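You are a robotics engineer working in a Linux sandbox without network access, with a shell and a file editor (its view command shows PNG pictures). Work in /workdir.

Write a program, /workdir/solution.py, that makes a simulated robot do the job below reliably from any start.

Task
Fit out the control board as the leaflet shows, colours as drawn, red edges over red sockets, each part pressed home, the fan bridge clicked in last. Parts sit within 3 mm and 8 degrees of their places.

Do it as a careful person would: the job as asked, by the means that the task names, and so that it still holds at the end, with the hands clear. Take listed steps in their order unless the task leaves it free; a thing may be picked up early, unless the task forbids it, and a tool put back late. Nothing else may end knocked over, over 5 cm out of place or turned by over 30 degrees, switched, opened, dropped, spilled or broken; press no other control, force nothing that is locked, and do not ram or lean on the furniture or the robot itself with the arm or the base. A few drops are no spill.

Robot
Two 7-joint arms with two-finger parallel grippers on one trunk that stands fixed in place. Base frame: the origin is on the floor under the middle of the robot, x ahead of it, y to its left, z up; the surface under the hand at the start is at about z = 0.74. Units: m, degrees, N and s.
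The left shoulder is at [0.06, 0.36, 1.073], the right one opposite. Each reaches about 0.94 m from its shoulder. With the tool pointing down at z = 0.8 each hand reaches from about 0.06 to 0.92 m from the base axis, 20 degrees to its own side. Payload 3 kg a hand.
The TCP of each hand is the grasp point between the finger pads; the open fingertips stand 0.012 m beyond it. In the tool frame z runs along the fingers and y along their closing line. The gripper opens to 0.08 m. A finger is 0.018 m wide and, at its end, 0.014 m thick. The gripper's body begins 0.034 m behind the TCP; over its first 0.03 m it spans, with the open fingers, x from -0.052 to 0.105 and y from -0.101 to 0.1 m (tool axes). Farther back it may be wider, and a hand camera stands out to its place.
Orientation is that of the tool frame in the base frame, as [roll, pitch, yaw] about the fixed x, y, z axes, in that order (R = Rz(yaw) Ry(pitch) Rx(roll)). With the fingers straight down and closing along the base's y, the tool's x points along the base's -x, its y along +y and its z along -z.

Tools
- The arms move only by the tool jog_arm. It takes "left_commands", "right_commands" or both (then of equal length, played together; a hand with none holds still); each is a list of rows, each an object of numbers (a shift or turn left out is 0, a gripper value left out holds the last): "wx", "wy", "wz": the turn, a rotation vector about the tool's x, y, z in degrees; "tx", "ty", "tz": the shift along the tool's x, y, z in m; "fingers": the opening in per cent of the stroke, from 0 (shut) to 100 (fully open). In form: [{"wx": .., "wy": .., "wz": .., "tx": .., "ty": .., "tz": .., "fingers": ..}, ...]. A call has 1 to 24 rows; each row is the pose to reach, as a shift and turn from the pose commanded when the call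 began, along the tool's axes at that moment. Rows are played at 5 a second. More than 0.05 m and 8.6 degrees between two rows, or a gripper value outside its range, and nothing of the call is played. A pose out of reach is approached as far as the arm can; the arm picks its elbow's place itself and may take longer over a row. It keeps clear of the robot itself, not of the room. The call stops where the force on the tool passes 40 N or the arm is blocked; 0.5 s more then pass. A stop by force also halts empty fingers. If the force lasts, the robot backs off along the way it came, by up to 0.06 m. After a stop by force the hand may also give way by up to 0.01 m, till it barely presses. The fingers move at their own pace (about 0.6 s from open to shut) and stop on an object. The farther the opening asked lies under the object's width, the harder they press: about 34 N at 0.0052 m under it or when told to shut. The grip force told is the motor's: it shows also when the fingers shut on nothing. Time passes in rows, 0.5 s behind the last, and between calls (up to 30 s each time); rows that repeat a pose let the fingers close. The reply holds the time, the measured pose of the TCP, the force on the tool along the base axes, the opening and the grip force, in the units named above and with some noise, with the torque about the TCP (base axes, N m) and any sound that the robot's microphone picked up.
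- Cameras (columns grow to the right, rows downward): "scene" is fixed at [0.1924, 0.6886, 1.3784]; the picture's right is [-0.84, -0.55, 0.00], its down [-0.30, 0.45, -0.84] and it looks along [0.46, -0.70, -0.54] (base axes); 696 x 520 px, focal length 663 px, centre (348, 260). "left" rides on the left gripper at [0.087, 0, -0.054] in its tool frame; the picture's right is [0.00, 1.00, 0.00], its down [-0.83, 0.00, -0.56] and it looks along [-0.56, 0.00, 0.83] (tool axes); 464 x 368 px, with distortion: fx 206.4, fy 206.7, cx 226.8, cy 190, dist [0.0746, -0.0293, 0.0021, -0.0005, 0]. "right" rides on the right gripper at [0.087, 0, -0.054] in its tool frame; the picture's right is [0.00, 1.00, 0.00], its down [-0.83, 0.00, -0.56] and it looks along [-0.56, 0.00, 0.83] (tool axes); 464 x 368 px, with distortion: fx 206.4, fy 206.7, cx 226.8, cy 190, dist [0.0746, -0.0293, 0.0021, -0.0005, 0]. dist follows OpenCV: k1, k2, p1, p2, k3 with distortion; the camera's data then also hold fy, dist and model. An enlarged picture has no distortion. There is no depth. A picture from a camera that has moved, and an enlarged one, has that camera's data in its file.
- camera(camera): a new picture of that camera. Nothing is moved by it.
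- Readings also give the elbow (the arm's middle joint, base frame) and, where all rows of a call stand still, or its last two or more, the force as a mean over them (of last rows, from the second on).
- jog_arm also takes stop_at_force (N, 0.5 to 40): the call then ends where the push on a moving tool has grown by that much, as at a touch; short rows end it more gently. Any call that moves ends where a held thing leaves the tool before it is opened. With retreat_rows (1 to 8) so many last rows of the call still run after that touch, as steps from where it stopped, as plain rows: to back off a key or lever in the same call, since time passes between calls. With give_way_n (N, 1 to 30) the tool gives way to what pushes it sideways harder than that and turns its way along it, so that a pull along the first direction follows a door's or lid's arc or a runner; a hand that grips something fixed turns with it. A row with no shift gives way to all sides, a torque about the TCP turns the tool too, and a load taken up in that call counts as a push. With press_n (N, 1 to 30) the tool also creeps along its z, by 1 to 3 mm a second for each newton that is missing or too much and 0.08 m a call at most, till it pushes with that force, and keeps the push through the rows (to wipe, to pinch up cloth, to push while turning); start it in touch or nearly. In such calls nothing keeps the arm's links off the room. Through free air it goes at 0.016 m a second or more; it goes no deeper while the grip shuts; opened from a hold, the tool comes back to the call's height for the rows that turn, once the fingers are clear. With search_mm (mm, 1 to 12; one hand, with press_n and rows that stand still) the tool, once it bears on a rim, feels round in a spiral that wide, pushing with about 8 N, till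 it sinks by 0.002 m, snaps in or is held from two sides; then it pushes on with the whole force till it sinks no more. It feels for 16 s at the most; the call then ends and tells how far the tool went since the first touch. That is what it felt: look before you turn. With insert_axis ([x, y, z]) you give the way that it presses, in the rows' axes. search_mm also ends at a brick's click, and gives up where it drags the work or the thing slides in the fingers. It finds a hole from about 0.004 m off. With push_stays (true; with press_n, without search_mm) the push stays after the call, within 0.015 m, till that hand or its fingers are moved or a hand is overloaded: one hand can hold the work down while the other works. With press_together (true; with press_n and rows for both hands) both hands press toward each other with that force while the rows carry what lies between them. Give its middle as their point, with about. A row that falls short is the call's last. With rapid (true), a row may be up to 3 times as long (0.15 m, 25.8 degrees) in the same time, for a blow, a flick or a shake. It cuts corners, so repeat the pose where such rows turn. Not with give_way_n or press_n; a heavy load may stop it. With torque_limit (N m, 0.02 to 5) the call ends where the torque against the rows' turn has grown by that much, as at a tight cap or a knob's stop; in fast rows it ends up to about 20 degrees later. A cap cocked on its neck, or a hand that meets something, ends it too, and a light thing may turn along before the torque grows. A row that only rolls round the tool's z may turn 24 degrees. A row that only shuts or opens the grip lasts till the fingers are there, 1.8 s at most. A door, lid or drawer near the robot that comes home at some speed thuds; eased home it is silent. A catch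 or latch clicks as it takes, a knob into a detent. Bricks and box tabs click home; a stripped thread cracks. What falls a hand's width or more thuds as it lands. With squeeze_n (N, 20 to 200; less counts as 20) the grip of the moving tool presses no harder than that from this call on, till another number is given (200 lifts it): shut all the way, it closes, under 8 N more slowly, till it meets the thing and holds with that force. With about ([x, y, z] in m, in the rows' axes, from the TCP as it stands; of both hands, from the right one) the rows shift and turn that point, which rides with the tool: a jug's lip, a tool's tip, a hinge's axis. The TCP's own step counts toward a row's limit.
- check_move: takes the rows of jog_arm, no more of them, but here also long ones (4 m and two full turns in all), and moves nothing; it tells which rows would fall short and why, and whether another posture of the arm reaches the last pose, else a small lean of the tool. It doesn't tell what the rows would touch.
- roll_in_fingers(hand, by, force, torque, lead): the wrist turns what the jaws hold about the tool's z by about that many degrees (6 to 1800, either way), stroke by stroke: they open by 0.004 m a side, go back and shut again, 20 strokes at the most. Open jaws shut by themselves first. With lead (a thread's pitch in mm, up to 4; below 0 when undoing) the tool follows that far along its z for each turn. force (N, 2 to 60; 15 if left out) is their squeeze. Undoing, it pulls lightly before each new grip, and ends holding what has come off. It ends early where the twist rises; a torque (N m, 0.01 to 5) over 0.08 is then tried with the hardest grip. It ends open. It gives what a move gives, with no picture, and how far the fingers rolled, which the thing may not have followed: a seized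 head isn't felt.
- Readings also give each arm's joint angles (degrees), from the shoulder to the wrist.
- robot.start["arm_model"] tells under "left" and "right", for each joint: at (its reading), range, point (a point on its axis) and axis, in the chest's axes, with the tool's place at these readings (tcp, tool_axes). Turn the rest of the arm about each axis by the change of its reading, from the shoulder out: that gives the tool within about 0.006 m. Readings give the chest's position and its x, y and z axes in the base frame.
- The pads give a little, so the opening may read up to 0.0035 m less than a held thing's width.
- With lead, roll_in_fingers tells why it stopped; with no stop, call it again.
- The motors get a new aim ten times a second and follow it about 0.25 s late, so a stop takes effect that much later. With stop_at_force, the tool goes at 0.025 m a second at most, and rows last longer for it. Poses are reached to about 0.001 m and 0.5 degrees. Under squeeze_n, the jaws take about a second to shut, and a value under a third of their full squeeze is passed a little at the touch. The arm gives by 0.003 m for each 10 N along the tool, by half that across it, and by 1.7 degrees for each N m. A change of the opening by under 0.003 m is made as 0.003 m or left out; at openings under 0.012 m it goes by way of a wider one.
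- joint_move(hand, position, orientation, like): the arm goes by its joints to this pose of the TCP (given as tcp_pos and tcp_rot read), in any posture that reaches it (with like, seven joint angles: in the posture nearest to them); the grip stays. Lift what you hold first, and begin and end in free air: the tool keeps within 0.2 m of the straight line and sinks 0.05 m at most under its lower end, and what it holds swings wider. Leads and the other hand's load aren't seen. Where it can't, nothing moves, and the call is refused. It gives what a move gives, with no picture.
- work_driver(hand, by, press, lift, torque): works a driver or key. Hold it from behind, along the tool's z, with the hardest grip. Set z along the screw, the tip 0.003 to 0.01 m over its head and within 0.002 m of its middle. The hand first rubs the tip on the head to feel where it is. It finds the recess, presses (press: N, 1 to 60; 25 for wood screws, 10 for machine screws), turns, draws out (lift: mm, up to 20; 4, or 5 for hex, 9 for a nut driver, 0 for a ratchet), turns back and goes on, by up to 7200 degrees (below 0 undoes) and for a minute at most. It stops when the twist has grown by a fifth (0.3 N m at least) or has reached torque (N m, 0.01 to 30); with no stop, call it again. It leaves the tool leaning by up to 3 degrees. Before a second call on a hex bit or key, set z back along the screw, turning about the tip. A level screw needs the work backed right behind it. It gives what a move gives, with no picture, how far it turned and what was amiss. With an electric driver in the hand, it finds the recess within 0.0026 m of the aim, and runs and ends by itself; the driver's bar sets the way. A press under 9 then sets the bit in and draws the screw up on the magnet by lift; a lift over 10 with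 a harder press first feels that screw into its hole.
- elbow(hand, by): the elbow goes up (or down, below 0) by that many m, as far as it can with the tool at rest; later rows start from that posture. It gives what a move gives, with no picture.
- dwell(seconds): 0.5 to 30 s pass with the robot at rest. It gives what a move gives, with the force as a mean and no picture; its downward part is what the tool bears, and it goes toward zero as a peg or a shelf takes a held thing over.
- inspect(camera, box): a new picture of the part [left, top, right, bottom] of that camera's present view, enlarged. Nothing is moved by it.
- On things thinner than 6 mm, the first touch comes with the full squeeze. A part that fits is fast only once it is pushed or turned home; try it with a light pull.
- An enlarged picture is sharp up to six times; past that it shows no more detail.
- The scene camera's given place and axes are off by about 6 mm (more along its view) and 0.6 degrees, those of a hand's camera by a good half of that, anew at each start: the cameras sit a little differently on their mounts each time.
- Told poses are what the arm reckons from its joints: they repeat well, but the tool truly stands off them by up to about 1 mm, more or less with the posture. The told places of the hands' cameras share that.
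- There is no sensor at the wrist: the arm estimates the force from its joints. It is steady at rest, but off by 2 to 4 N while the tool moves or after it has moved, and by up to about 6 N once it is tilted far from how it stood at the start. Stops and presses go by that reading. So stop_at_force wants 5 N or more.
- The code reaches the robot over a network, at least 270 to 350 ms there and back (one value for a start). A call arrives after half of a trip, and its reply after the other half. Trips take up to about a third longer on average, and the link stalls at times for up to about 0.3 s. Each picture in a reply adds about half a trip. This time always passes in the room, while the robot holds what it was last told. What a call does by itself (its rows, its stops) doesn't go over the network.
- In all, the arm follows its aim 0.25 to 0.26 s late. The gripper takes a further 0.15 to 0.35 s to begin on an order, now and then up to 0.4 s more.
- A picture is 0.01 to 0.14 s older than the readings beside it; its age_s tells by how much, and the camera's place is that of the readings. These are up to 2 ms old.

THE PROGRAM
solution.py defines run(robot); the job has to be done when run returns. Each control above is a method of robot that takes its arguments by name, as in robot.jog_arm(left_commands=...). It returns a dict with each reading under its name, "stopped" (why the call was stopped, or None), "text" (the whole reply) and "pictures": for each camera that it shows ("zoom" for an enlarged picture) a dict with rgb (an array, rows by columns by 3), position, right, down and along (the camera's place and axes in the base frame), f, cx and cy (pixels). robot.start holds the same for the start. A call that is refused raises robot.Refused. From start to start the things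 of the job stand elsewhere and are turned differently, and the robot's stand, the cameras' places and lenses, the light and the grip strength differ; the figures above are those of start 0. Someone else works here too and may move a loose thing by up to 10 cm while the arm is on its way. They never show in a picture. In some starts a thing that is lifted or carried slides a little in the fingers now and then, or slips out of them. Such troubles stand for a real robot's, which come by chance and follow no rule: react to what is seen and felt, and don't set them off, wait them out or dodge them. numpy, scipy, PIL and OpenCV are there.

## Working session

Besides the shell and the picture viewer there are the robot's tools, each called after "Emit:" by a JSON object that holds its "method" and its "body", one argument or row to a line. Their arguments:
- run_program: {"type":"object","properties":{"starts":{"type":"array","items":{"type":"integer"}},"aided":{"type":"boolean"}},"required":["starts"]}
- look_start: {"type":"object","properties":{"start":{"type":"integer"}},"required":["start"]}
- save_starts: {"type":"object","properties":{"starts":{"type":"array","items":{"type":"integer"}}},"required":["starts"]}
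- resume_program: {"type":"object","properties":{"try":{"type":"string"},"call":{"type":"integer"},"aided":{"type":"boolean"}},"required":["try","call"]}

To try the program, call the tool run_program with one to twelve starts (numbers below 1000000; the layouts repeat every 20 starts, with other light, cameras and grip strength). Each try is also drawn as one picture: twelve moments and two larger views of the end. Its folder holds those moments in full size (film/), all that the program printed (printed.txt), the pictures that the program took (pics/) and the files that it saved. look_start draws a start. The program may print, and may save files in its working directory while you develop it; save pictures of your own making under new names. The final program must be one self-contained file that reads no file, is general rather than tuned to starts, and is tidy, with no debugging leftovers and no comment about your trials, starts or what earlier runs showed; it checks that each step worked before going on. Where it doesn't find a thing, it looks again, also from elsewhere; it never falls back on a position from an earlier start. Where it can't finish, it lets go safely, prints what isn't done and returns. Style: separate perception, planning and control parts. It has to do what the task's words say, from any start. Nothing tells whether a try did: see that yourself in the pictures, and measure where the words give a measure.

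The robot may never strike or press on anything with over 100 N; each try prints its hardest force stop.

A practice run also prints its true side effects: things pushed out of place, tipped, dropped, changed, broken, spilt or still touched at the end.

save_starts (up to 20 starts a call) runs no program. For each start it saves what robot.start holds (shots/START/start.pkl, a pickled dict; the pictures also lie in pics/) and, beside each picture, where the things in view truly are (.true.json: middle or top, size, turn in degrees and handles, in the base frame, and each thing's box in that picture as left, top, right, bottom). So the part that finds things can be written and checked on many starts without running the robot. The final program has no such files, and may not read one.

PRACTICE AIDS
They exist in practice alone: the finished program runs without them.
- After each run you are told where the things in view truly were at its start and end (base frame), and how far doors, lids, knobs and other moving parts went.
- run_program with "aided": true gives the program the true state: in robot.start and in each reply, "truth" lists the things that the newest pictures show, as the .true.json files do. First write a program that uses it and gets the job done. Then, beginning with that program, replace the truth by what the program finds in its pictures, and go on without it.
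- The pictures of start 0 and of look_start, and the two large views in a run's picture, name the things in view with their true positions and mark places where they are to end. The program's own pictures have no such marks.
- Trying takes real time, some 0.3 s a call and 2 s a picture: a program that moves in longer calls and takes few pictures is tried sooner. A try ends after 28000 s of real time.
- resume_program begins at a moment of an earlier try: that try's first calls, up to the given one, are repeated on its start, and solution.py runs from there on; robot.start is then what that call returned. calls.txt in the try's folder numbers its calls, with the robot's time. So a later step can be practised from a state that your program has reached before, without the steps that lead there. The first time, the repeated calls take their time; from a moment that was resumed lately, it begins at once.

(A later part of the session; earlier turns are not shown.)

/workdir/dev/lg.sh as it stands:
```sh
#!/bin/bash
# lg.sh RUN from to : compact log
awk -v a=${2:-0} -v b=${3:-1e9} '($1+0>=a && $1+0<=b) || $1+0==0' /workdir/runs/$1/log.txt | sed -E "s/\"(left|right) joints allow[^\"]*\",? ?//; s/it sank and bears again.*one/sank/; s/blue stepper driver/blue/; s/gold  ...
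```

```bash
cd /workdir; cat dev/dbg.py; grep -n "along\|STEADY" runs/021_start*/log.txt | cut -c1-150 | head -60
```

```text
# ---- dev instrumentation ----
import pickle,time,os,traceback
np.set_printoptions(precision=2,suppress=True,linewidth=220)
_LOG=open('log.txt','w'); _N=[0]; _T0=time.time(); _B=[None]
def log(*a):
    print('%6.1f'%(_B[0].reading['time'] if _B[0] else 0),*a,file=_LOG); _LOG.flush()
def _ov(views,items,name):
    ims=[]
    for k,v in enumerate(views):
        s=1.5; im=cv2.resize(np.clip(v.rgb[:,:,::-1]*255,0,255).astype(np.uint8),None,fx=s,fy=s,interpolation=cv2.INTER_CUBIC)
        for sh,T,col in items:
            T=T[k] if isinstance(T,list) else T
            for p in outline(v,sh.fine,T,3/s,0,True)[1]:
                q=(p+0.5)*s-0.5; im[int(round(q[1])),int(round(q[0]))]=col
        ims.append(cv2.resize(im[::-1,::-1],(696,552)))
    _N[0]+=1; f='o%03d_%s'%(_N[0],name); cv2.imwrite(f+'.jpg',np.hstack(ims),[1,92]); return f
def _pv(views): return [dict(rgb=(v.rgb*200).astype(np.uint8),f=v.f,centre=v.centre,told=v.told,camera=v.camera,open=v.open.astype(np.uint8),expected=np.packbits(v.expected>0),hidden=[(s.boxes,T) for s,T in v.hidden_by]) for v in views]
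def _d(A,B):
    s=step_of(inverse(A)@B); return '%s %s'%((s[:3]*1000).round(1),np.degrees(s[3:]).round(1))
def _wrap(cls,name,after=None,before=None):
    f=getattr(cls,name)
    def g(self,*a,**k):
        if before: before(self,*a,**k)
        r=f(self,*a,**k)
        if after: after(self,r,*a,**k)
        return r
    setattr(cls,name,g)
def _init(self,r,*a): _B[0]=self
_wrap(Body,'__init__',_init)
def _play(self,r,hand,rows,**o):
    t=self.reading['text']; extra=t[:t.find('time:')].strip()
    L=[l.replace('it sank and bears again, or is held from two sides','sank').replace('; the commanded pose is now the measured one','').replace('tool went since the first touch','went')[:150] for l in t.split('\n') if l and not l.startswith(('left_','right_','chest','time')) and 'joints allow' not in l and 'head pan' not in l and not l.startswith('truth')]
    if L and 'press_n' not in o: log('   play',hand,{k:v for k,v in o.items() if k!='insert_axis'},L,self.reading[hand+'_contact_force'])
_wrap(Body,'play',_play)
def _jog(self,r,hand,target,*a,**k):
    if not r: log('   jog short',hand,_d(target,self.tool(hand)))
_wrap(Body,'jog',_jog)
_wrap(Body,'set_fingers',lambda self,r,hand,o: o==0 and log('   shut',hand,self.width(hand)))
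def _swing(self,r,hand,p):
    e=np.degrees(np.abs(self.posture(hand)-p).max())
    if not r or e>12: log('   swing',hand,r,'%.0f'%e,np.degrees(p).round(),self.reading['stopped'])
_wrap(Body,'swing',_swing)
_TN={'blue':'stepper driver','gold':'stepper driver','radi':'radio module','rela':'relay','term':'terminal plug','red ':'blade fuse','yell':'blade fuse','firm':'firmware stick','fan ':'fan bridge'}
_TR=[None]
def _truth(kind,frame):
    if not _TR[0]: return ''
    c=apply(frame,kind.shape.centre); L=[t for t in _TR[0] if t['name']==_TN[kind.name[:4]] and 'centre' in t]
    if not L: return 'T none'
    t=min(L,key=lambda t:distance(t['centre'],c)); return 'T err %s tilt %s/%.0f'%(((c-t['centre'])*1000).round(1),t.get('tilt',0),angle_between(frame[:3,2],UP))
def _report(what,self,r,kind,view,frame,a):
    m=r or self.finders[kind].rate([view],frame,[frame])
    f=_ov([view],[(kind.shape,frame,(255,0,255))]+([(kind.shape,m.seen,(255,255,0))] if r else []),what)
    pickle.dump((_pv([view]),kind.name,frame,a,{}),open(f+'.pkl','wb'))
    log('  '+what,'OK' if r else 'FAIL',f[:4],'s%.2f c%.2f'%(m.support,m.colour),_d(frame,m.frame),_truth(kind,m.frame))
_wrap(Eyes,'confirm',lambda self,r,kind,view,frame,*a: _report('conf',self,r,kind,view,frame,a))
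_wrap(Eyes,'in_hand',lambda self,r,kind,view,tool,frame,own=True: _report('hand' if own else 'conf',self,r,kind,view,frame,(tool,)))
def _ident(self,r,views,near,kinds):
    f=_ov(views,[(r.shape,r.frame,(255,255,0))] if r else [],'id')
    pickle.dump((_pv(views),near,[k.name for k in kinds]),open(f+'.pkl','wb'))
    log('  identify',f,r and r.kind.name,r and (apply(inverse(self.scene.board.frame),r.middle)*1000).round(),r and (_truth(r.kind,r.frame) or 'tilt %.0f'%angle_between(r.frame[:3,2],UP)))
_wrap(Eyes,'identify',_ident)
def _fb(self,r,view):
    views=[view]
    T=self.scene.board.frame if r is None else r
    log('  board',_ov(views,[(self.scene.board.shape,T,(255,255,0))],'board'),r is not None and _d(self.scene.board.frame,r),'s%.2f'%edge_support(views,self.scene.board.shape,[T]*len(views))[0])
_wrap(Eyes,'fit_board',_fb)
_wrap(Scout,'calibrate',lambda self,r,hand: log('calib',hand,_d(np.eye(4),self.eyes.corrections[hand])))
_wrap(Scout,'read_board',lambda self,r: log('sockets',r,self.scene.board.frame[:3,3]*1000))
_wrap(Scout,'survey',lambda self,r: log('surveyed; missing',[k.name for k in self.missing()],'holders',len(self.scene.holders),'leaflet',(apply(inverse(self.scene.board.frame),self.scene.leaflet.frame[:3,3])*1000).round()),lambda self: log('SURVEY',self.surveys))
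_wrap(Fitter,'pick_up',None,lambda self,part,p: log('PICK',part.kind.name,p.stance.hand,'w%.1f lean%.0f own%.0f m%.2f'%(p.grip.width*1000,lean_of(p.stance.tool),lean_of(p.grip.tool),p.merit),'at',(p.grip.tool[:3,3]*1000).round(1),'close',p.grip.tool[:3,1]))
_wrap(Fitter,'slide',None,lambda self,part,p: log('PUSH',part.kind.name,p.stance.hand,(p.shift@self.scene.board.frame[:3,:3]*1000).round(),'lean%.0f m%.2f'%(lean_of(p.stance.tool),p.merit)))
_ca=came_along
def came_along(b,a,h,p):
    r=_ca(b,a,h,p); f=_ov([b,a],[],'lift'); pickle.dump((_pv([b,a]),h.shape.boxes,h.frame,p.kind.name,p.frame),open(f+'.pkl','wb')); log('  along',f[:4],p.kind.name,'%.2f'%r); return r
_wrap(Planner,'steadying',lambda self,r,hand,holder,near,o: log('STEADY',hand,r and ('%.0f mm lean %.0f st %.1f'%(distance(r.tool[:2,3],near[:2])*1000,lean_of(r.tool),r.strain))))
_wrap(Fitter,'pass_over',None,lambda self,m: log('PASS',m.giver.hand,'top w%.1f tip%.1f close%s m%.2f z%.2f'%(m.top.width*1000,(m.top.tool[2,3]-FINGERTIP)*1000,m.top.tool[:3,1],m.top.merit,m.giver.tool[2,3])))
_wrap(Fitter,'put_down',None,lambda self,h,s: log('PUT',h,s and (apply(inverse(self.scene.board.frame),s.tool[:3,3])*1000).round()))
_wrap(Body,'release',lambda self,r,h,o: self.width(h)>o+0.002 and log('  WIDER',o,self.width(h)))
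_wrap(Fitter,'seat',None,lambda self,s,n,*a: log('SEAT',s.hand,n))
_wrap(Fitter,'close_on',lambda self,r,h,*a: log('  closed',h,self.body.width(h),self.body.reading[h+'_grip_force'],self.body.reading[h+'_contact_force']))
_F=[None]; _SEAT=[None]
_wrap(Scout,'__init__',lambda self,r,*a: _F.__setitem__(0,self))
_wrap(Fitter,'seat',None,lambda self,s,n,*a: _SEAT.__setitem__(0,n))
def _press(self,r,hand,d,force,**o):
    if not self.loads[hand]: log('  press',hand,self.reading[hand+'_contact_force'],(self.tool(hand)[:3,3]*1000).round(1))
    if self.loads[hand]:
        seat=min(_F[0].planner.seats(self.loads[hand].kind,_SEAT[0]),key=lambda T:angle_of(inverse(T)@self.held(hand)))
        log('  press','CLICK' if r else 'NOCLICK',force,list(o),_d(seat,self.held(hand)),self.width(hand))
_wrap(Body,'press',_press)
def _where(hand): return (apply(inverse(_F[0].scene.board.frame),_B[0].tool(hand)[:3,3])*1000).round()
_cl=Scout.check_load
def _check(self,hand):
    try: _cl(self,hand)
    except Trouble: log('  SLIP at',_where(hand)); raise
Scout.check_load=_check
_sw=Body.swing
def _swing2(self,hand,p):
    a,t=self.tool(hand),self.reading['time']; r=_sw(self,hand,p)
    if self.loads[hand]: print('%6.1f'%self.reading['time'],hand,_where(hand),'%.0f mm %.0f deg %.1f s'%(distance(a[:3,3],self.tool(hand)[:3,3])*1000,angle_of(inverse(a)@self.tool(hand)),self.reading['time']-t),file=_CL,flush=True)
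    return r
_CL=open('carry.txt','w'); Body.swing=_swing2
_K={k.name:k for k in STEPS}
def _st(t): return None if t is None else (t.shape.boxes if t.kind is None else None,t.frame,t.kind and t.kind.name)
def _ut(d): return None if d is None else (Thing(Shape(d[0]),d[1]) if d[2] is None else part_at(_K[d[2]],d[1]))
def _save(self,*a,**k):
    b,sc=self.body,self.scene
    d=dict(start=dict(b.robot.start),corr=self.eyes.corrections,bal=self.eyes.balances,off=b.offsets,
      loads={h:l and (l.kind.name,l.grip.tool,l.grip.width,l.reading) for h,l in b.loads.items()},
      board=_st(sc.board),leaflet=_st(sc.leaflet),holders=[_st(t) for t in sc.holders],loose=[_st(t) for t in sc.loose],seated=[_st(t) for t in sc.seated],sockets=_SOCK[0],unsure=self.unsure,surveys=self.surveys)
    f='st_%06.1f.pkl'%b.reading['time']; pickle.dump(d,open(f,'wb'))
_SOCK=[None]
_wrap(Scout,'read_board',lambda self,r: _SOCK.__setitem__(0,r))
_wrap(Fitter,'advance',None,_save)
class _Proxy:
    def __init__(self,robot,start): self._r=robot; self.start=start
    def __getattr__(self,n):
        f=getattr(self._r,n)
        if n=='Refused': return f
        def g(**k):
            try:
                r=f(**k)
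                if r.get('truth') and r.get('pictures'): _TR[0]=r['truth']['things'] if isinstance(r['truth'],dict) else r['truth']
                if n=='joint_move' and 'heard' in r['text']: log('   swing',[l for l in r['text'].split('\n') if 'heard' in l])
                return r
            except self._r.Refused as e: log('   REFUSED',str(e)[:300]); raise
        return g
def restore(robot,f):
    d=pickle.load(open('/workdir/runs/'+f,'rb')); self=Fitter(_Proxy(robot,d['start'])); b,sc=self.body,self.scene
    b.reading=robot.dwell(seconds=0.5); self.eyes.corrections,self.eyes.balances,b.offsets=d['corr'],d['bal'],d['off']
    b.loads={h:l and Load(_K[l[0]],Grip(l[1],l[2]),l[3]) for h,l in d['loads'].items()}
    sc.board,sc.leaflet=_ut(d['board']),_ut(d['leaflet']); sc.holders,sc.loose,sc.seated=([_ut(t) for t in d[k]] for k in ('holders','loose','seated'))
    self.unsure,self.surveys=d.get('unsure',False),d.get('surveys',1)
    _SOCK[0]=d['sockets']; return self,d['sockets']
_print=print
_run=run
def run(robot):
    global print
    def print(*a,**k):
        if not k: log('PRINT',*a)
        _print(*a,**k)
    try: _run(_Proxy(robot,robot.start))
    except Exception: log(traceback.format_exc()); raise
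    log('END real %.0f'%(time.time()-_T0))
runs/021_start26/log.txt:148: 896.0   along o078 yellow fuse 0.04
runs/021_start26/log.txt:159: 932.1   along o084 red fuse 0.02
runs/021_start26/log.txt:170: 973.2   along o090 firmware stick -0.01
runs/021_start30/log.txt:112: 710.2   along o056 relay -0.08
runs/021_start30/log.txt:164: 936.2   along o082 yellow fuse 0.02
runs/021_start30/log.txt:175: 976.7   along o088 red fuse -0.01
runs/021_start30/log.txt:186:1011.5   along o094 firmware stick -0.00
runs/021_start33/log.txt:151: 872.6   along o078 yellow fuse 0.03
runs/021_start33/log.txt:162: 909.6   along o084 red fuse -0.00
runs/021_start33/log.txt:173: 946.8   along o090 firmware stick 0.01
runs/021_start34/log.txt:155: 877.3   along o081 red fuse 0.05
runs/021_start34/log.txt:166: 917.2   along o087 firmware stick 0.02
runs/021_start36/log.txt:202:1033.5   along o085 yellow fuse 0.01
runs/021_start36/log.txt:213:1069.3   along o091 red fuse 0.05
runs/021_start36/log.txt:224:1108.4   along o097 firmware stick -0.02
runs/021_start37/log.txt:91: 626.7    play left {'stop_at_force': 6} ["stopped in row 7 (left hand): the force on the tool changed by as much as was a
runs/021_start37/log.txt:127: 810.6   along o061 relay 0.01
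runs/021_start37/log.txt:220:1303.0   along o101 yellow fuse 0.07
runs/021_start37/log.txt:231:1337.8   along o107 red fuse 0.03
runs/021_start37/log.txt:242:1373.5   along o113 firmware stick -0.03
runs/021_start38/log.txt:155:1019.7   along o079 yellow fuse 0.04
runs/021_start38/log.txt:166:1056.4   along o085 red fuse 0.01
runs/021_start38/log.txt:177:1095.4   along o091 firmware stick -0.00
runs/021_start39/log.txt:148: 892.3   along o077 yellow fuse 0.05
runs/021_start39/log.txt:159: 932.2   along o083 red fuse 0.00
runs/021_start39/log.txt:170: 971.7   along o089 firmware stick -0.05
runs/021_start40/log.txt:60: 484.7    play right {'stop_at_force': 9} ["stopped in row 3 (right hand): the force on the tool changed by as much as was
runs/021_start40/log.txt:117: 794.7   along o060 relay 0.53
runs/021_start40/log.txt:146: 927.1    play left {'stop_at_force': 6} ["stopped in row 3 (left hand): the force on the tool changed by as much as was 
runs/021_start40/log.txt:186:1059.9    play left {'stop_at_force': 6} ["stopped in row 7 (left hand): the force on the tool changed by as much as was 
runs/021_start40/log.txt:226:1198.6    play left {'stop_at_force': 6} ["stopped in row 5 (left hand): the force on the tool changed by as much as was 
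runs/021_start40/log.txt:251:1289.1    play left {'stop_at_force': 6} ["stopped in row 6 (left hand): the force on the tool changed by as much as was 
runs/021_start41/log.txt:164:1004.2    play left {'stop_at_force': 6} ["stopped in row 7 (left hand): the force on the tool changed by as much as was 
runs/021_start41/log.txt:196:1137.3   along o097 yellow fuse 0.02
runs/021_start41/log.txt:207:1174.8   along o103 red fuse -0.02
runs/021_start41/log.txt:218:1213.2   along o109 firmware stick 0.00
runs/021_start44/log.txt:156: 878.6   along o080 yellow fuse 0.08
runs/021_start44/log.txt:167: 923.6   along o086 red fuse 0.04
runs/021_start44/log.txt:178: 959.7   along o092 firmware stick 0.03
runs/021_start51/log.txt:154: 924.2   along o080 yellow fuse -0.03
runs/021_start51/log.txt:175: 999.4   along o091 firmware stick 0.02
```

```bash
cd /workdir; cat src/30_scene.py src/32_eyes.py; ls -la --time-style=full-iso runs/021_start40 | head -20
```

```text
# ======================================================================================
# Perception: what is known of the table
# ======================================================================================

@dataclass(eq=False)
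class Thing:
    shape: Shape
    frame: np.ndarray
    kind: Kind = None

    @property
    def middle(self):
        return apply(self.frame, self.shape.centre)


def part_at(kind, frame):
    return Thing(kind.shape, frame, kind)


def gripper_at(tool, opening):
    return [Thing(fingers(opening), tool), Thing(PALM, tool)]


@dataclass
class Scene:
    board: Thing = None
    leaflet: Thing = None
    holders: list = field(default_factory=list)
    loose: list = field(default_factory=list)
    seated: list = field(default_factory=list)

    def things(self, without=None):
        known = [self.board, self.leaflet] + self.holders + self.loose + self.seated
        return [thing for thing in known if thing is not None and thing is not without]

    def obstacles(self, without=None):
        if self.board is None:
            return [Thing(TABLE_TOP, pose([0, 0, TABLE]))]
        return [Thing(shape, pose([*self.board.frame[:2, 3], TABLE])) for shape in (TABLE_TOP, WALLS)] + [
            Thing(CAPACITORS, self.board.frame)] + self.things(without)

    def socket(self, number):
        """The frame of a part that sits in this socket."""
        name, x, y = BOARD_SOCKETS[number]
        return self.board.frame @ pose(np.array([x, y, PCB_TOP + SOCKET_HEIGHT[name]]) * MM)

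    def on_table(self, point):
        x, y = (point - self.board.frame[:3, 3])[:2]
        return -0.24 < x < 0.36 and -0.56 < y < 0.53

    def on_board(self, point):
        return bool((np.abs(apply(inverse(self.board.frame), point)[:2]) < [0.1, 0.07]).all())

    def holder_of(self, part):
        """The holder that a part sticks in, or None."""
        skin = apply(part.frame, part.shape.skin(2 * MM))
        return next((holder for holder in self.holders
                     if holder.shape.gap(apply(inverse(holder.frame), skin)).min() < -1.5 * MM), None)


class Eyes:
    """Turns the pictures of the hands' cameras into poses; it never moves the robot."""

    def __init__(self, body, scene):
        self.body, self.scene = body, scene
        self.corrections = dict.fromkeys(HANDS, np.eye(4))
        self.balances = dict.fromkeys(HANDS, np.ones(3))
        self.finders = {kind: Finder(kind.shape) for kind in set(STEPS)}

    def plain(self, hand, point=None, size=None):
        """The camera's whole picture, or one of about this size round a point."""
        picture = self.body.picture(hand, point, size, self.corrections[hand])
        return View(picture, self.corrections[hand], self.balances[hand])

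    def look(self, hand, point=None, size=None, known=()):
        """A picture in which the grippers and the known things are noted."""
        view = self.plain(hand, point, size)
        for shape in (fingers(self.body.width(hand)), Shape(PALM.boxes[:2])):
            view.block(shape, self.body.tool(hand))
        for thing in gripper_at(self.body.tool(OTHER[hand]), self.body.width(OTHER[hand])):
            view.block(thing.shape, thing.frame)
        self.note(view, known)
        return view

    def centred(self, hand, point, size):
        """An enlarged picture of the unknown thing that lies about toward a point, and a point toward its middle."""
        for _ in range(3):
            view = self.look(hand, point, size, self.scene.things())
            eye, patches = view.camera[:3, 3], patches_toward(view, point, 0.6 * size)
            if not patches:
                return None, point
            aims = [eye + unit(patch.point - eye) * distance(point, eye) for patch in patches]
            off = np.linalg.norm(aims - point, axis=1) / size
            best = np.argmax([patch.vivid + 0.1 * patch.areas[BLACK] for patch in patches] * np.exp(-(off / 0.3) ** 2))
            point = aims[best]
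            if off[best] < 0.15:
                break
        return view, point

    def note(self, view, things):
        for thing in things:
            if thing is self.scene.board and view.f > 300:
                expect_board(view, thing)
            elif thing in self.scene.holders:
                view.expect(thing.shape, thing.frame, 4 * MM, [BLACK])
            else:
                view.expect(thing.shape, thing.frame, (10 if thing is self.scene.leaflet else 2.5) * MM)

    def place_leaflet(self, views):
        if views:
            frame, agreement = find_leaflet(views, self.scene.board)
            if agreement > 0.45 or self.scene.leaflet is None:
                self.scene.leaflet = Thing(LEAFLET, frame)

    def place_holders(self, named_views):
        self.scene.holders = []
        for side in HANDS:
            views = [copy.copy(view) for view in named_views.get(side, [])]
            for view in views:
                view.expected, view.hidden_by = view.expected.copy(), []
                self.note(view, [self.scene.board, self.scene.leaflet])
            if views:
                frame, clearness = find_holder(views, self.scene.board.frame @ pose([-0.25 * SIDE[side], -0.02, 0]), 0.16, 42)
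                if clearness > 0.4:
                    self.scene.holders.append(Thing(holder_shape(side), frame))

    def fit_board(self, view):
        """The board's pose as this view has it, or None where it does not show clearly."""
        board, reaches = self.scene.board, (24, 16, 10, 8, 5, 4, 3, 2, 2)
        hold = held_near(board.frame, np.array([4, 4, 2]) * MM, np.array([0.1, 0.1, 1]))
        frames = [fit_shape([view], board.shape, board.frame, reaches[first:], hold)[0] for first in (0, 2, 4, 6)]
        supports = [edge_support([view], board.shape, [frame])[0] for frame in frames]
        return frames[np.argmax(supports)] if max(supports) > 0.55 else None

    def read_board(self, view):
        """The socket for each step of the leaflet, going by the colours on the board."""
        def share(number, colour, points):
            pixels = view.pixels(points, self.scene.socket(number))
            return sample(view.colours[..., colour], pixels[None]).mean()

        numbers = {name: [n for n, socket in enumerate(BOARD_SOCKETS) if socket[0] == name] for name in SOCKET_HEIGHT}
        patch, rim = lattice((-2, 2), (-8, 8), -SOCKET_HEIGHT["driver"], 2), lattice((-9, 9), (-2, 2), 0, 2)
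        numbers["driver"].sort(key=lambda n: share(n, GOLD, patch) > 0.3)
        numbers["fuse"].sort(key=lambda n: share(n, RED, rim) - share(n, GOLD, rim))
        colours = [GOLD, RED] if numbers["fuse"][0] < numbers["fuse"][1] else [RED, GOLD]
        self.scene.board.shape = board_shape(colours)
        return [n for name in SOCKET_HEIGHT for n in numbers[name]]

    def confirm(self, kind, view, frame, shift, degrees):
        """A part's pose near the one expected, or None if the view does not bear one out."""
        match = self.finders[kind].near(view, frame, held_near(frame, np.asarray(shift), degrees))
        return match if match.good else None

    def in_hand(self, kind, view, tool, expected, own=True):
        """The pose of a part between the fingers, also where it has slid or turned there, or None.

        The view is that of the hand's own camera, or else that of the other hand, which places it less exactly.
        """
        def hold(frame):
            return held_near(frame, np.array([1.2, 0.6, 1.2] if own else [2, 2, 2]) * MM, np.array([1.5, 3, 1.5]), tool)

        def moved(x, z, by=0):
            return tool @ pose(np.array([x, 0, z]) * MM, turn("y", by)) @ inverse(tool) @ expected

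        def bettered(best, rivals, support):
            rivals = [match for match in rivals if match.support > support and match.score > best.score]
            return max(rivals, key=lambda match: match.score + 0.2 * match.support, default=best)

        finder = self.finders[kind]
        best = finder.near(view, expected, hold(expected), 2 if own else 4)
        if best.support < 0.85:
            down, sight = unit(-tool[2, [0, 2]] + [0, 0.3]), unit(expected[:3, 3] - view.camera[:3, 3])
            frames = [moved(*by * down) for by in (4, 8)] + [shifted(expected, by * MM * sight) for by in (-9, -4.5, 5)]
            best = bettered(best, [finder.near(view, frame, hold(frame), 1) for frame in frames], best.support + 0.06)
        if best.support < 0.8:
            frames = [moved(x, z, by) for x, z in ((0, 0), (5, 0), (-5, 0), (0, 5), (0, -5)) for by in (0, -15, 15, -35, 35)]
            rivals = [finder.refine([view], frame, (20, 14, 9, 6, 4, 3, 2), hold(frame)) for frame in frames]
            best = bettered(best, rivals, np.clip(0.75, best.support + 0.08, best.support + 0.25))
        if best.support < 0.7:
            rivals = [finder.near(view, frame, hold(frame), 1) for frame in finder.twins(best.frame)]
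            rivals.append(finder.search([view], apply(expected, kind.shape.centre)))
            best = bettered(best, rivals, np.clip(0.75, best.support + 0.15, best.support + 0.25))
        unmoved = alike(best.frame, expected, 1.6 * MM, 3) and best.support > 0.35 and best.colour > 0.25
        return best if best.good or unmoved else None

    def identify(self, views, aims, kinds):
        """The part that two close views show, each toward its own point, or None."""
        rays, areas, near = [], 0, aims[-1]
        for view, aim in zip(views, aims):
            patches = patches_toward(view, aim, 0.07 if kinds == [BRIDGE] else 0.018)
            middle = np.average([patch.point for patch in patches], 0, [patch.areas.sum() for patch in patches])
            rays.append((view.camera[:3, 3], unit(middle - view.camera[:3, 3])))
            areas = areas + sum(patch.areas for patch in patches)
        across = [np.eye(3) - np.outer(along, along) for _, along in rays]
        prior = np.diag([0.02, 0.02, 5 if kinds == [BRIDGE] else 0.02])
        middle = np.linalg.solve(sum(across) + prior, sum(a @ eye for a, (eye, _) in zip(across, rays)) + prior @ near)
        found = [(self.finders[kind].search(views, middle, TABLE), kind) for kind in kinds if areas[kind.colour] > 20e-6]
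        found = [(match.score * kind.shape.radius, match, kind) for match, kind in found
                 if match.good and match.support > max(0.5, 1.12 - match.colour)]
        if not found:
            return None
        _, match, kind = max(found, key=lambda entry: entry[0])
        return part_at(kind, settled(kind, match.frame))


def expect_board(view, board):
    """Notes the board in a close view; a plug that lies on it is told from it by its brighter green."""
    view.expect(board.shape, board.frame, 2.5 * MM, [BLACK, GREEN], painted=True)
    bare = (view.expected[..., NONE] == 0) & (view.expected[..., GREEN] > 0) & (view.colours[..., GREEN] > 0.5)
    if bare.any():
        green = cv2.GaussianBlur(view.rgb[..., 1] - view.rgb[..., 2], (0, 0), 1)
        view.expected[bare & (green > 1.9 * np.median(green[bare])), GREEN] = 0


def settled(kind, frame):
    """A measured pose, put right on the table where it all but touches it."""
    above = apply(frame, kind.shape.corners)[:, 2].min() - TABLE
    return shifted(frame, -above * UP) if above < 1.8 * MM else frame


def patches_toward(view, point, within):
    """The sightings that lie about on the line of sight to a point."""
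    eye = view.camera[:3, 3]
    return [patch for patch in sightings(view)
            if np.linalg.norm(np.cross(patch.point - eye, unit(point - eye))) < within]


def came_along(before, after, holder, part):
    """Whether a holder shows round a part just as it did before the hand and the part were lifted."""
    area = (before.silhouette(holder.shape, holder.frame, 3 * MM) >= 0) & (before.silhouette(part.shape, part.frame, 3 * MM) < 0)
    area &= cv2.erode(before.open, np.ones((25, 25))) > 0
    first, second = (np.ravel([slope[area] for slope in np.gradient(view.blurred(3.0).mean(2))]) for view in (before, after))
    return first @ second / (np.linalg.norm(first) * np.linalg.norm(second) + 1e-9)


def still_there(views, part):
    """False if the views show bare table where the part lay."""
    shares = []
    for view in views:
        mask = (view.silhouette(part.shape, part.frame) >= 0) & (view.open > 0)
        if mask.sum() > 30:
            shares.append(standing_out(view).max(2)[mask].mean())
    return max(shares, default=1) > 0.12
total 194420
drwxr-xr-x  4 agent agent   12288 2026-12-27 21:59:22.019105087 +0000 .
drwxr-xr-x 83 agent agent    4096 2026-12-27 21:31:57.271026457 +0000 ..
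-rw-r--r--  1 agent agent   11652 1970-01-01 00:00:00.000000000 +0000 calls.txt
-rw-r--r--  1 agent agent    3191 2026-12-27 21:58:55.677781498 +0000 carry.txt
drwxr-xr-x  2 agent agent    4096 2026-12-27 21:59:21.955105084 +0000 film
-rw-r--r--  1 agent agent 1275291 1970-01-01 00:00:00.000000000 +0000 film.png
-rw-r--r--  1 agent agent   18362 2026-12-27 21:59:04.052577327 +0000 log.txt
-rw-r--r--  1 agent agent   88337 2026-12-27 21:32:09.485688459 +0000 o001_board.jpg
-rw-r--r--  1 agent agent  109230 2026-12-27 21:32:39.891028495 +0000 o002_id.jpg
-rw-r--r--  1 agent agent 1787112 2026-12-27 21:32:39.896526294 +0000 o002_id.pkl
-rw-r--r--  1 agent agent   87935 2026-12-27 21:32:51.394884068 +0000 o003_id.jpg
-rw-r--r--  1 agent agent 1787940 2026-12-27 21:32:51.423029046 +0000 o003_id.pkl
-rw-r--r--  1 agent agent   82226 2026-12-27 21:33:04.441713849 +0000 o004_id.jpg
-rw-r--r--  1 agent agent 1788254 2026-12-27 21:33:04.459029669 +0000 o004_id.pkl
-rw-r--r--  1 agent agent   88912 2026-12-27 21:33:34.374295802 +0000 o005_id.jpg
-rw-r--r--  1 agent agent 1788702 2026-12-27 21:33:34.402632635 +0000 o005_id.pkl
-rw-r--r--  1 agent agent  117081 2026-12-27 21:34:32.355206911 +0000 o006_id.jpg
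-rw-r--r--  1 agent agent 1789147 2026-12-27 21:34:32.375648731 +0000 o006_id.pkl
-rw-r--r--  1 agent agent   88720 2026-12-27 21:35:29.894618471 +0000 o007_id.jpg
```

```bash
cd /workdir; dev/lg.sh 021_start40 740 1080 190; cat runs/021_start40/calls.txt | awk '$0 ~ /7[6-9][0-9]\./' | head -30
```

```text
 749.7   conf OK o054 s0.89 c0.82 [ 0.1  0.1 -0.5] [-0.2 -0.4 -0.1] T err [-1.7  0.1 -0.8] tilt 0/0
 754.7   closed right 0.0151 37.4 [-1.1, 0.6, 0.8]
 757.3   hand OK o055 s0.87 c0.89 [-0.4  0.3  0.2] [-0.4  0.4 -0.5] T err [-1.4  0.4 -0.7] tilt 0/1
 757.3 SEAT right 4
 763.5   hand OK o056 s0.81 c0.92 [ 0.  -0.3  0.2] [-0.1 -0.2  0.1] T err [-0.9  0.1 -0.9] tilt 0/0
 763.5   board o057_board [ 0.1  0.3 -0.4] [-0.  -0.1 -0. ] s0.88
 774.3   press CLICK 25 ['search_mm'] [ 0.3  0.7 -0.2] [-0.3  0.2 -0.3] 0.0151
 777.7   conf OK o058 s0.93 c0.87 [-0.1 -0.4  0.9] [-0.2 -0.4 -0.3] T err [-1.7  0.1  0.7] tilt 0/1
 777.7 PICK relay left w21.9 lean0 own0 m1.24 at [ 0.   0.  24.4] close [1. 0. 0.]
 787.8   conf OK o059 s0.93 c0.99 [-0.2 -0.3 -0.1] [ 0.1 -0.  -0. ] T err [-1.  -1.2  0.2] tilt 0/0
 792.8   closed left 0.021 36.9 [-2.2, 1.4, 1.4]
 794.7   along o060 relay 0.53
 796.4   hand OK o061 s0.72 c0.96 [ 0.3  0.3 -0.4] [-0.   0.5  0.2] T err [-1.1 -0.9  0.7] tilt 1/1
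 796.4 SEAT left 5
 803.4   hand OK o062 s0.75 c0.97 [0.  0.1 0. ] [ 0.  -0.1 -0.2] T err [-0.7 -0.6  0. ] tilt 0/0
 803.4   board o063_board False s0.34
 824.5   press NOCLICK 25 ['search_mm'] [ 0.7 11.  12.1] [0.  0.5 1.8] 0.021
 826.2    jog short left [0.1 3.7 4.6] [-0.4  0.1 -0.1]
 827.4   hand OK o064 s0.77 c0.96 [-0.   0.2  0.2] [ 0.3  0.  -0.1] T err [-1.3 -1.2  0.4] tilt 0/0
 827.4 PRINT Trouble: the relay did not click home.
 827.4 SEAT left 5
 833.1   hand OK o065 s0.75 c0.97 [ 0.  -0.1 -0.1] [ 0.1 -0.  -0. ] T err [-1.1 -1.   0. ] tilt 0/0
 833.1   board o066_board False s0.34
 855.5   press NOCLICK 30 ['search_mm'] [ 1.8  6.  12.6] [ 2.6 -0.4  3. ] 0.021
 857.3    jog short left [0.4 0.9 4.3] [-0.3 -0.1 -0. ]
 858.6   hand OK o067 s0.79 c0.97 [-0.1  0.1  0.2] [ 0.   0.1 -0.1] T err [-1.1 -0.7  0.5] tilt 0/0
 858.6 PRINT Trouble: the relay did not click home.
 858.6 SEAT left 5
 864.9   hand OK o068 s0.78 c0.97 [ 0.1 -0.1 -0.2] [ 0.3 -0.1  0.1] T err [-1.3 -0.8  0.4] tilt 0/0
 864.9   board o069_board False s0.38
 882.3   press NOCLICK 30 ['search_mm'] [ 5.7  1.2 12.4] [ 1.8 -0.1  0.4] 0.021
 885.2   hand OK o070 s0.76 c0.97 [-0.   0.1  0.2] [-0.1  0.1 -0.2] T err [-1.  -0.5 -0.2] tilt 0/0
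 885.2 PRINT Trouble: the relay did not click home.
 885.2 SEAT left 5
 891.5   hand OK o071 s0.80 c0.97 [ 0.  -0.1 -0.2] [ 0.2 -0.   0.1] T err [-1.3 -0.7 -0.2] tilt 0/0
 891.5   board o072_board False s0.35
 913.7   press NOCLICK 30 ['search_mm'] [-1.7  4.3 12.6] [ 0.9  0.1 -1.9] 0.021
 916.7   hand OK o073 s0.78 c0.97 [-0.   0.2  0.2] [ 0.   0.1 -0.1] T err [-0.9 -0.6  0.5] tilt 0/0
 916.7 PRINT Trouble: the relay did not click home.
 916.7 PUT left [-361.   51.   32.]
 927.1    play left {'stop_at_force': 6} ["stopped in row 3 (left hand): the force on the tool changed by as much as was asked; the commanded pose now lies on the row's line, as far along as
 927.1    jog short left [  0.1   0.4 -11.5] [-0.   0.1  0.1]
 938.1   identify o074_id relay [-365.   51.   24.] T err [-1.  -1.2  0.2] tilt 10/10
 938.1 PICK relay left w15.9 lean10 own0 m1.23 at [-0.   0.  21.4] close [0. 1. 0.]
 944.9   conf OK o075 s0.96 c0.99 [-0.3  0.  -0.1] [0.1 0.2 0. ] T err [-1.  -1.   0.1] tilt 10/10
 949.7   closed left 0.0154 37.1 [0.6, 1.2, 0.8]
 952.3   hand OK o076 s0.92 c0.97 [ 0.2 -0.2 -0.2] [ 0.1 -0.  -0. ] T err [-1.4 -0.4  0.1] tilt 10/10
 952.3 SEAT left 5
 958.2   hand OK o077 s0.90 c0.97 [-0.1 -0.1  0.2] [-0.4 -0.4  0.2] T err [-1.  -0.6  0.9] tilt 0/1
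 958.2   board o078_board False s0.41
 968.9   press NOCLICK 25 ['search_mm'] [-2.2 -9.  13.2] [ 0.2 -0.   0.6] 0.0154
 971.4    jog short left [ 1.6 -1.5  4.6] [0.3 0.6 0. ]
 972.6   hand OK o079 s0.93 c0.97 [ 0.2 -0.1 -0.3] [-0.1  0.5 -0.1] T err [-1.3 -0.2  0.3] tilt 0/0
 972.6 PRINT Trouble: the relay did not click home.
 972.6 SEAT left 5
 975.8   hand OK o080 s0.92 c0.97 [-0.  -0.   0.1] [-0.  -0.1  0. ] T err [-1.5 -0.2  0.3] tilt 0/0
 975.8   board o081_board False s0.47
 978.2    jog short left [-0.4  1.4 -4. ] [ 0.1 -0.3  0.1]
 995.2   press NOCLICK 30 ['search_mm'] [-0.  -2.1 12.6] [-2.1 -0.2  0.6] 0.0154
 997.1    jog short left [1.8 0.8 4.8] [-0.2  0.2 -0.1]
 998.4   hand OK o082 s0.95 c0.97 [ 0.1  0.  -0.1] [-0.   0.   0.1] T err [-1.4 -1.  -0.1] tilt 0/1
 998.4 PRINT Trouble: the relay did not click home.
 998.4 SEAT left 5
1001.6   hand OK o083 s0.90 c0.97 [-0.1 -0.   0.2] [ 0.  -0.2 -0. ] T err [-1.5 -0.3  0.9] tilt 0/0
1001.6   board o084_board False s0.38
1004.1    jog short left [-0.3  1.8 -5.3] [-0.3  0.   0.1]
1021.1   press NOCLICK 30 ['search_mm'] [ 0.1 -1.1 13.8] [-1.   0.1 -0.8] 0.0154
1022.9    jog short left [ 2.5 -0.4  5.7] [0.1 0.4 0.1]
1024.3   hand OK o085 s0.95 c0.97 [ 0.1  0.  -0.2] [0.1 0.2 0.1] T err [-1.7 -0.2  0.2] tilt 0/0
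1024.3 PRINT Trouble: the relay did not click home.
1024.3 SEAT left 5
1027.4   hand OK o086 s0.95 c0.97 [-0.1 -0.   0.1] [ 0.  -0.2 -0. ] T err [-1.2 -0.4  0.5] tilt 0/0
1027.4   board o087_board False s0.48
1029.9    jog short left [ 0.5  1.3 -5. ] [ 0.1 -0.1  0.1]
1044.7   press NOCLICK 30 ['search_mm'] [-7.5 -7.6 14.5] [-1.7 -0.5 -0.1] 0.0154
1046.5    jog short left [3.5 1.5 4.9] [-0.2  0.4 -0.1]
1047.8   hand OK o088 s0.94 c0.97 [ 0.1  0.  -0.1] [-0.1  0.1  0.1] T err [-1.6 -0.9 -0.2] tilt 0/0
1047.8 PRINT Trouble: the relay did not click home.
1047.8 PUT left [-361.   51.   29.]
1059.9    play left {'stop_at_force': 6} ["stopped in row 7 (left hand): the force on the tool changed by as much as was asked; the commanded pose now lies on the row's line, as far along as
1059.9    jog short left [ 0.1 -0.5 -6.7] [-0.4 -0.2 -0.4]
1071.5   identify o089_id relay [-360.   49.   22.] T err [-1.7 -1.1  1. ] tilt 1/1
1071.5 PICK relay left w15.9 lean1 own0 m1.24 at [-0.   0.  22.9] close [0. 1. 0.]
1077.7   conf OK o090 s0.90 c0.97 [ 0.4  0.1 -0.3] [ 0.   0.1 -0.2] T err [-1.6 -1.5  0.6] tilt 1/1
333 760.3 s joint_move
334 762.1 s joint_move
335 763.5 s jog_arm
336 763.8 s inspect
337 766.7 s camera
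338 768.3 s jog_arm
339 774.3 s jog_arm
340 775.9 s jog_arm
341 777.7 s jog_arm
342 778.0 s inspect
343 783.2 s joint_move
344 786.6 s joint_move
345 787.8 s jog_arm
346 788.1 s inspect
347 789.6 s jog_arm
348 791.2 s jog_arm
349 792.8 s jog_arm
350 793.1 s inspect
351 794.7 s jog_arm
352 795.0 s inspect
353 796.4 s jog_arm
354 796.7 s inspect
```

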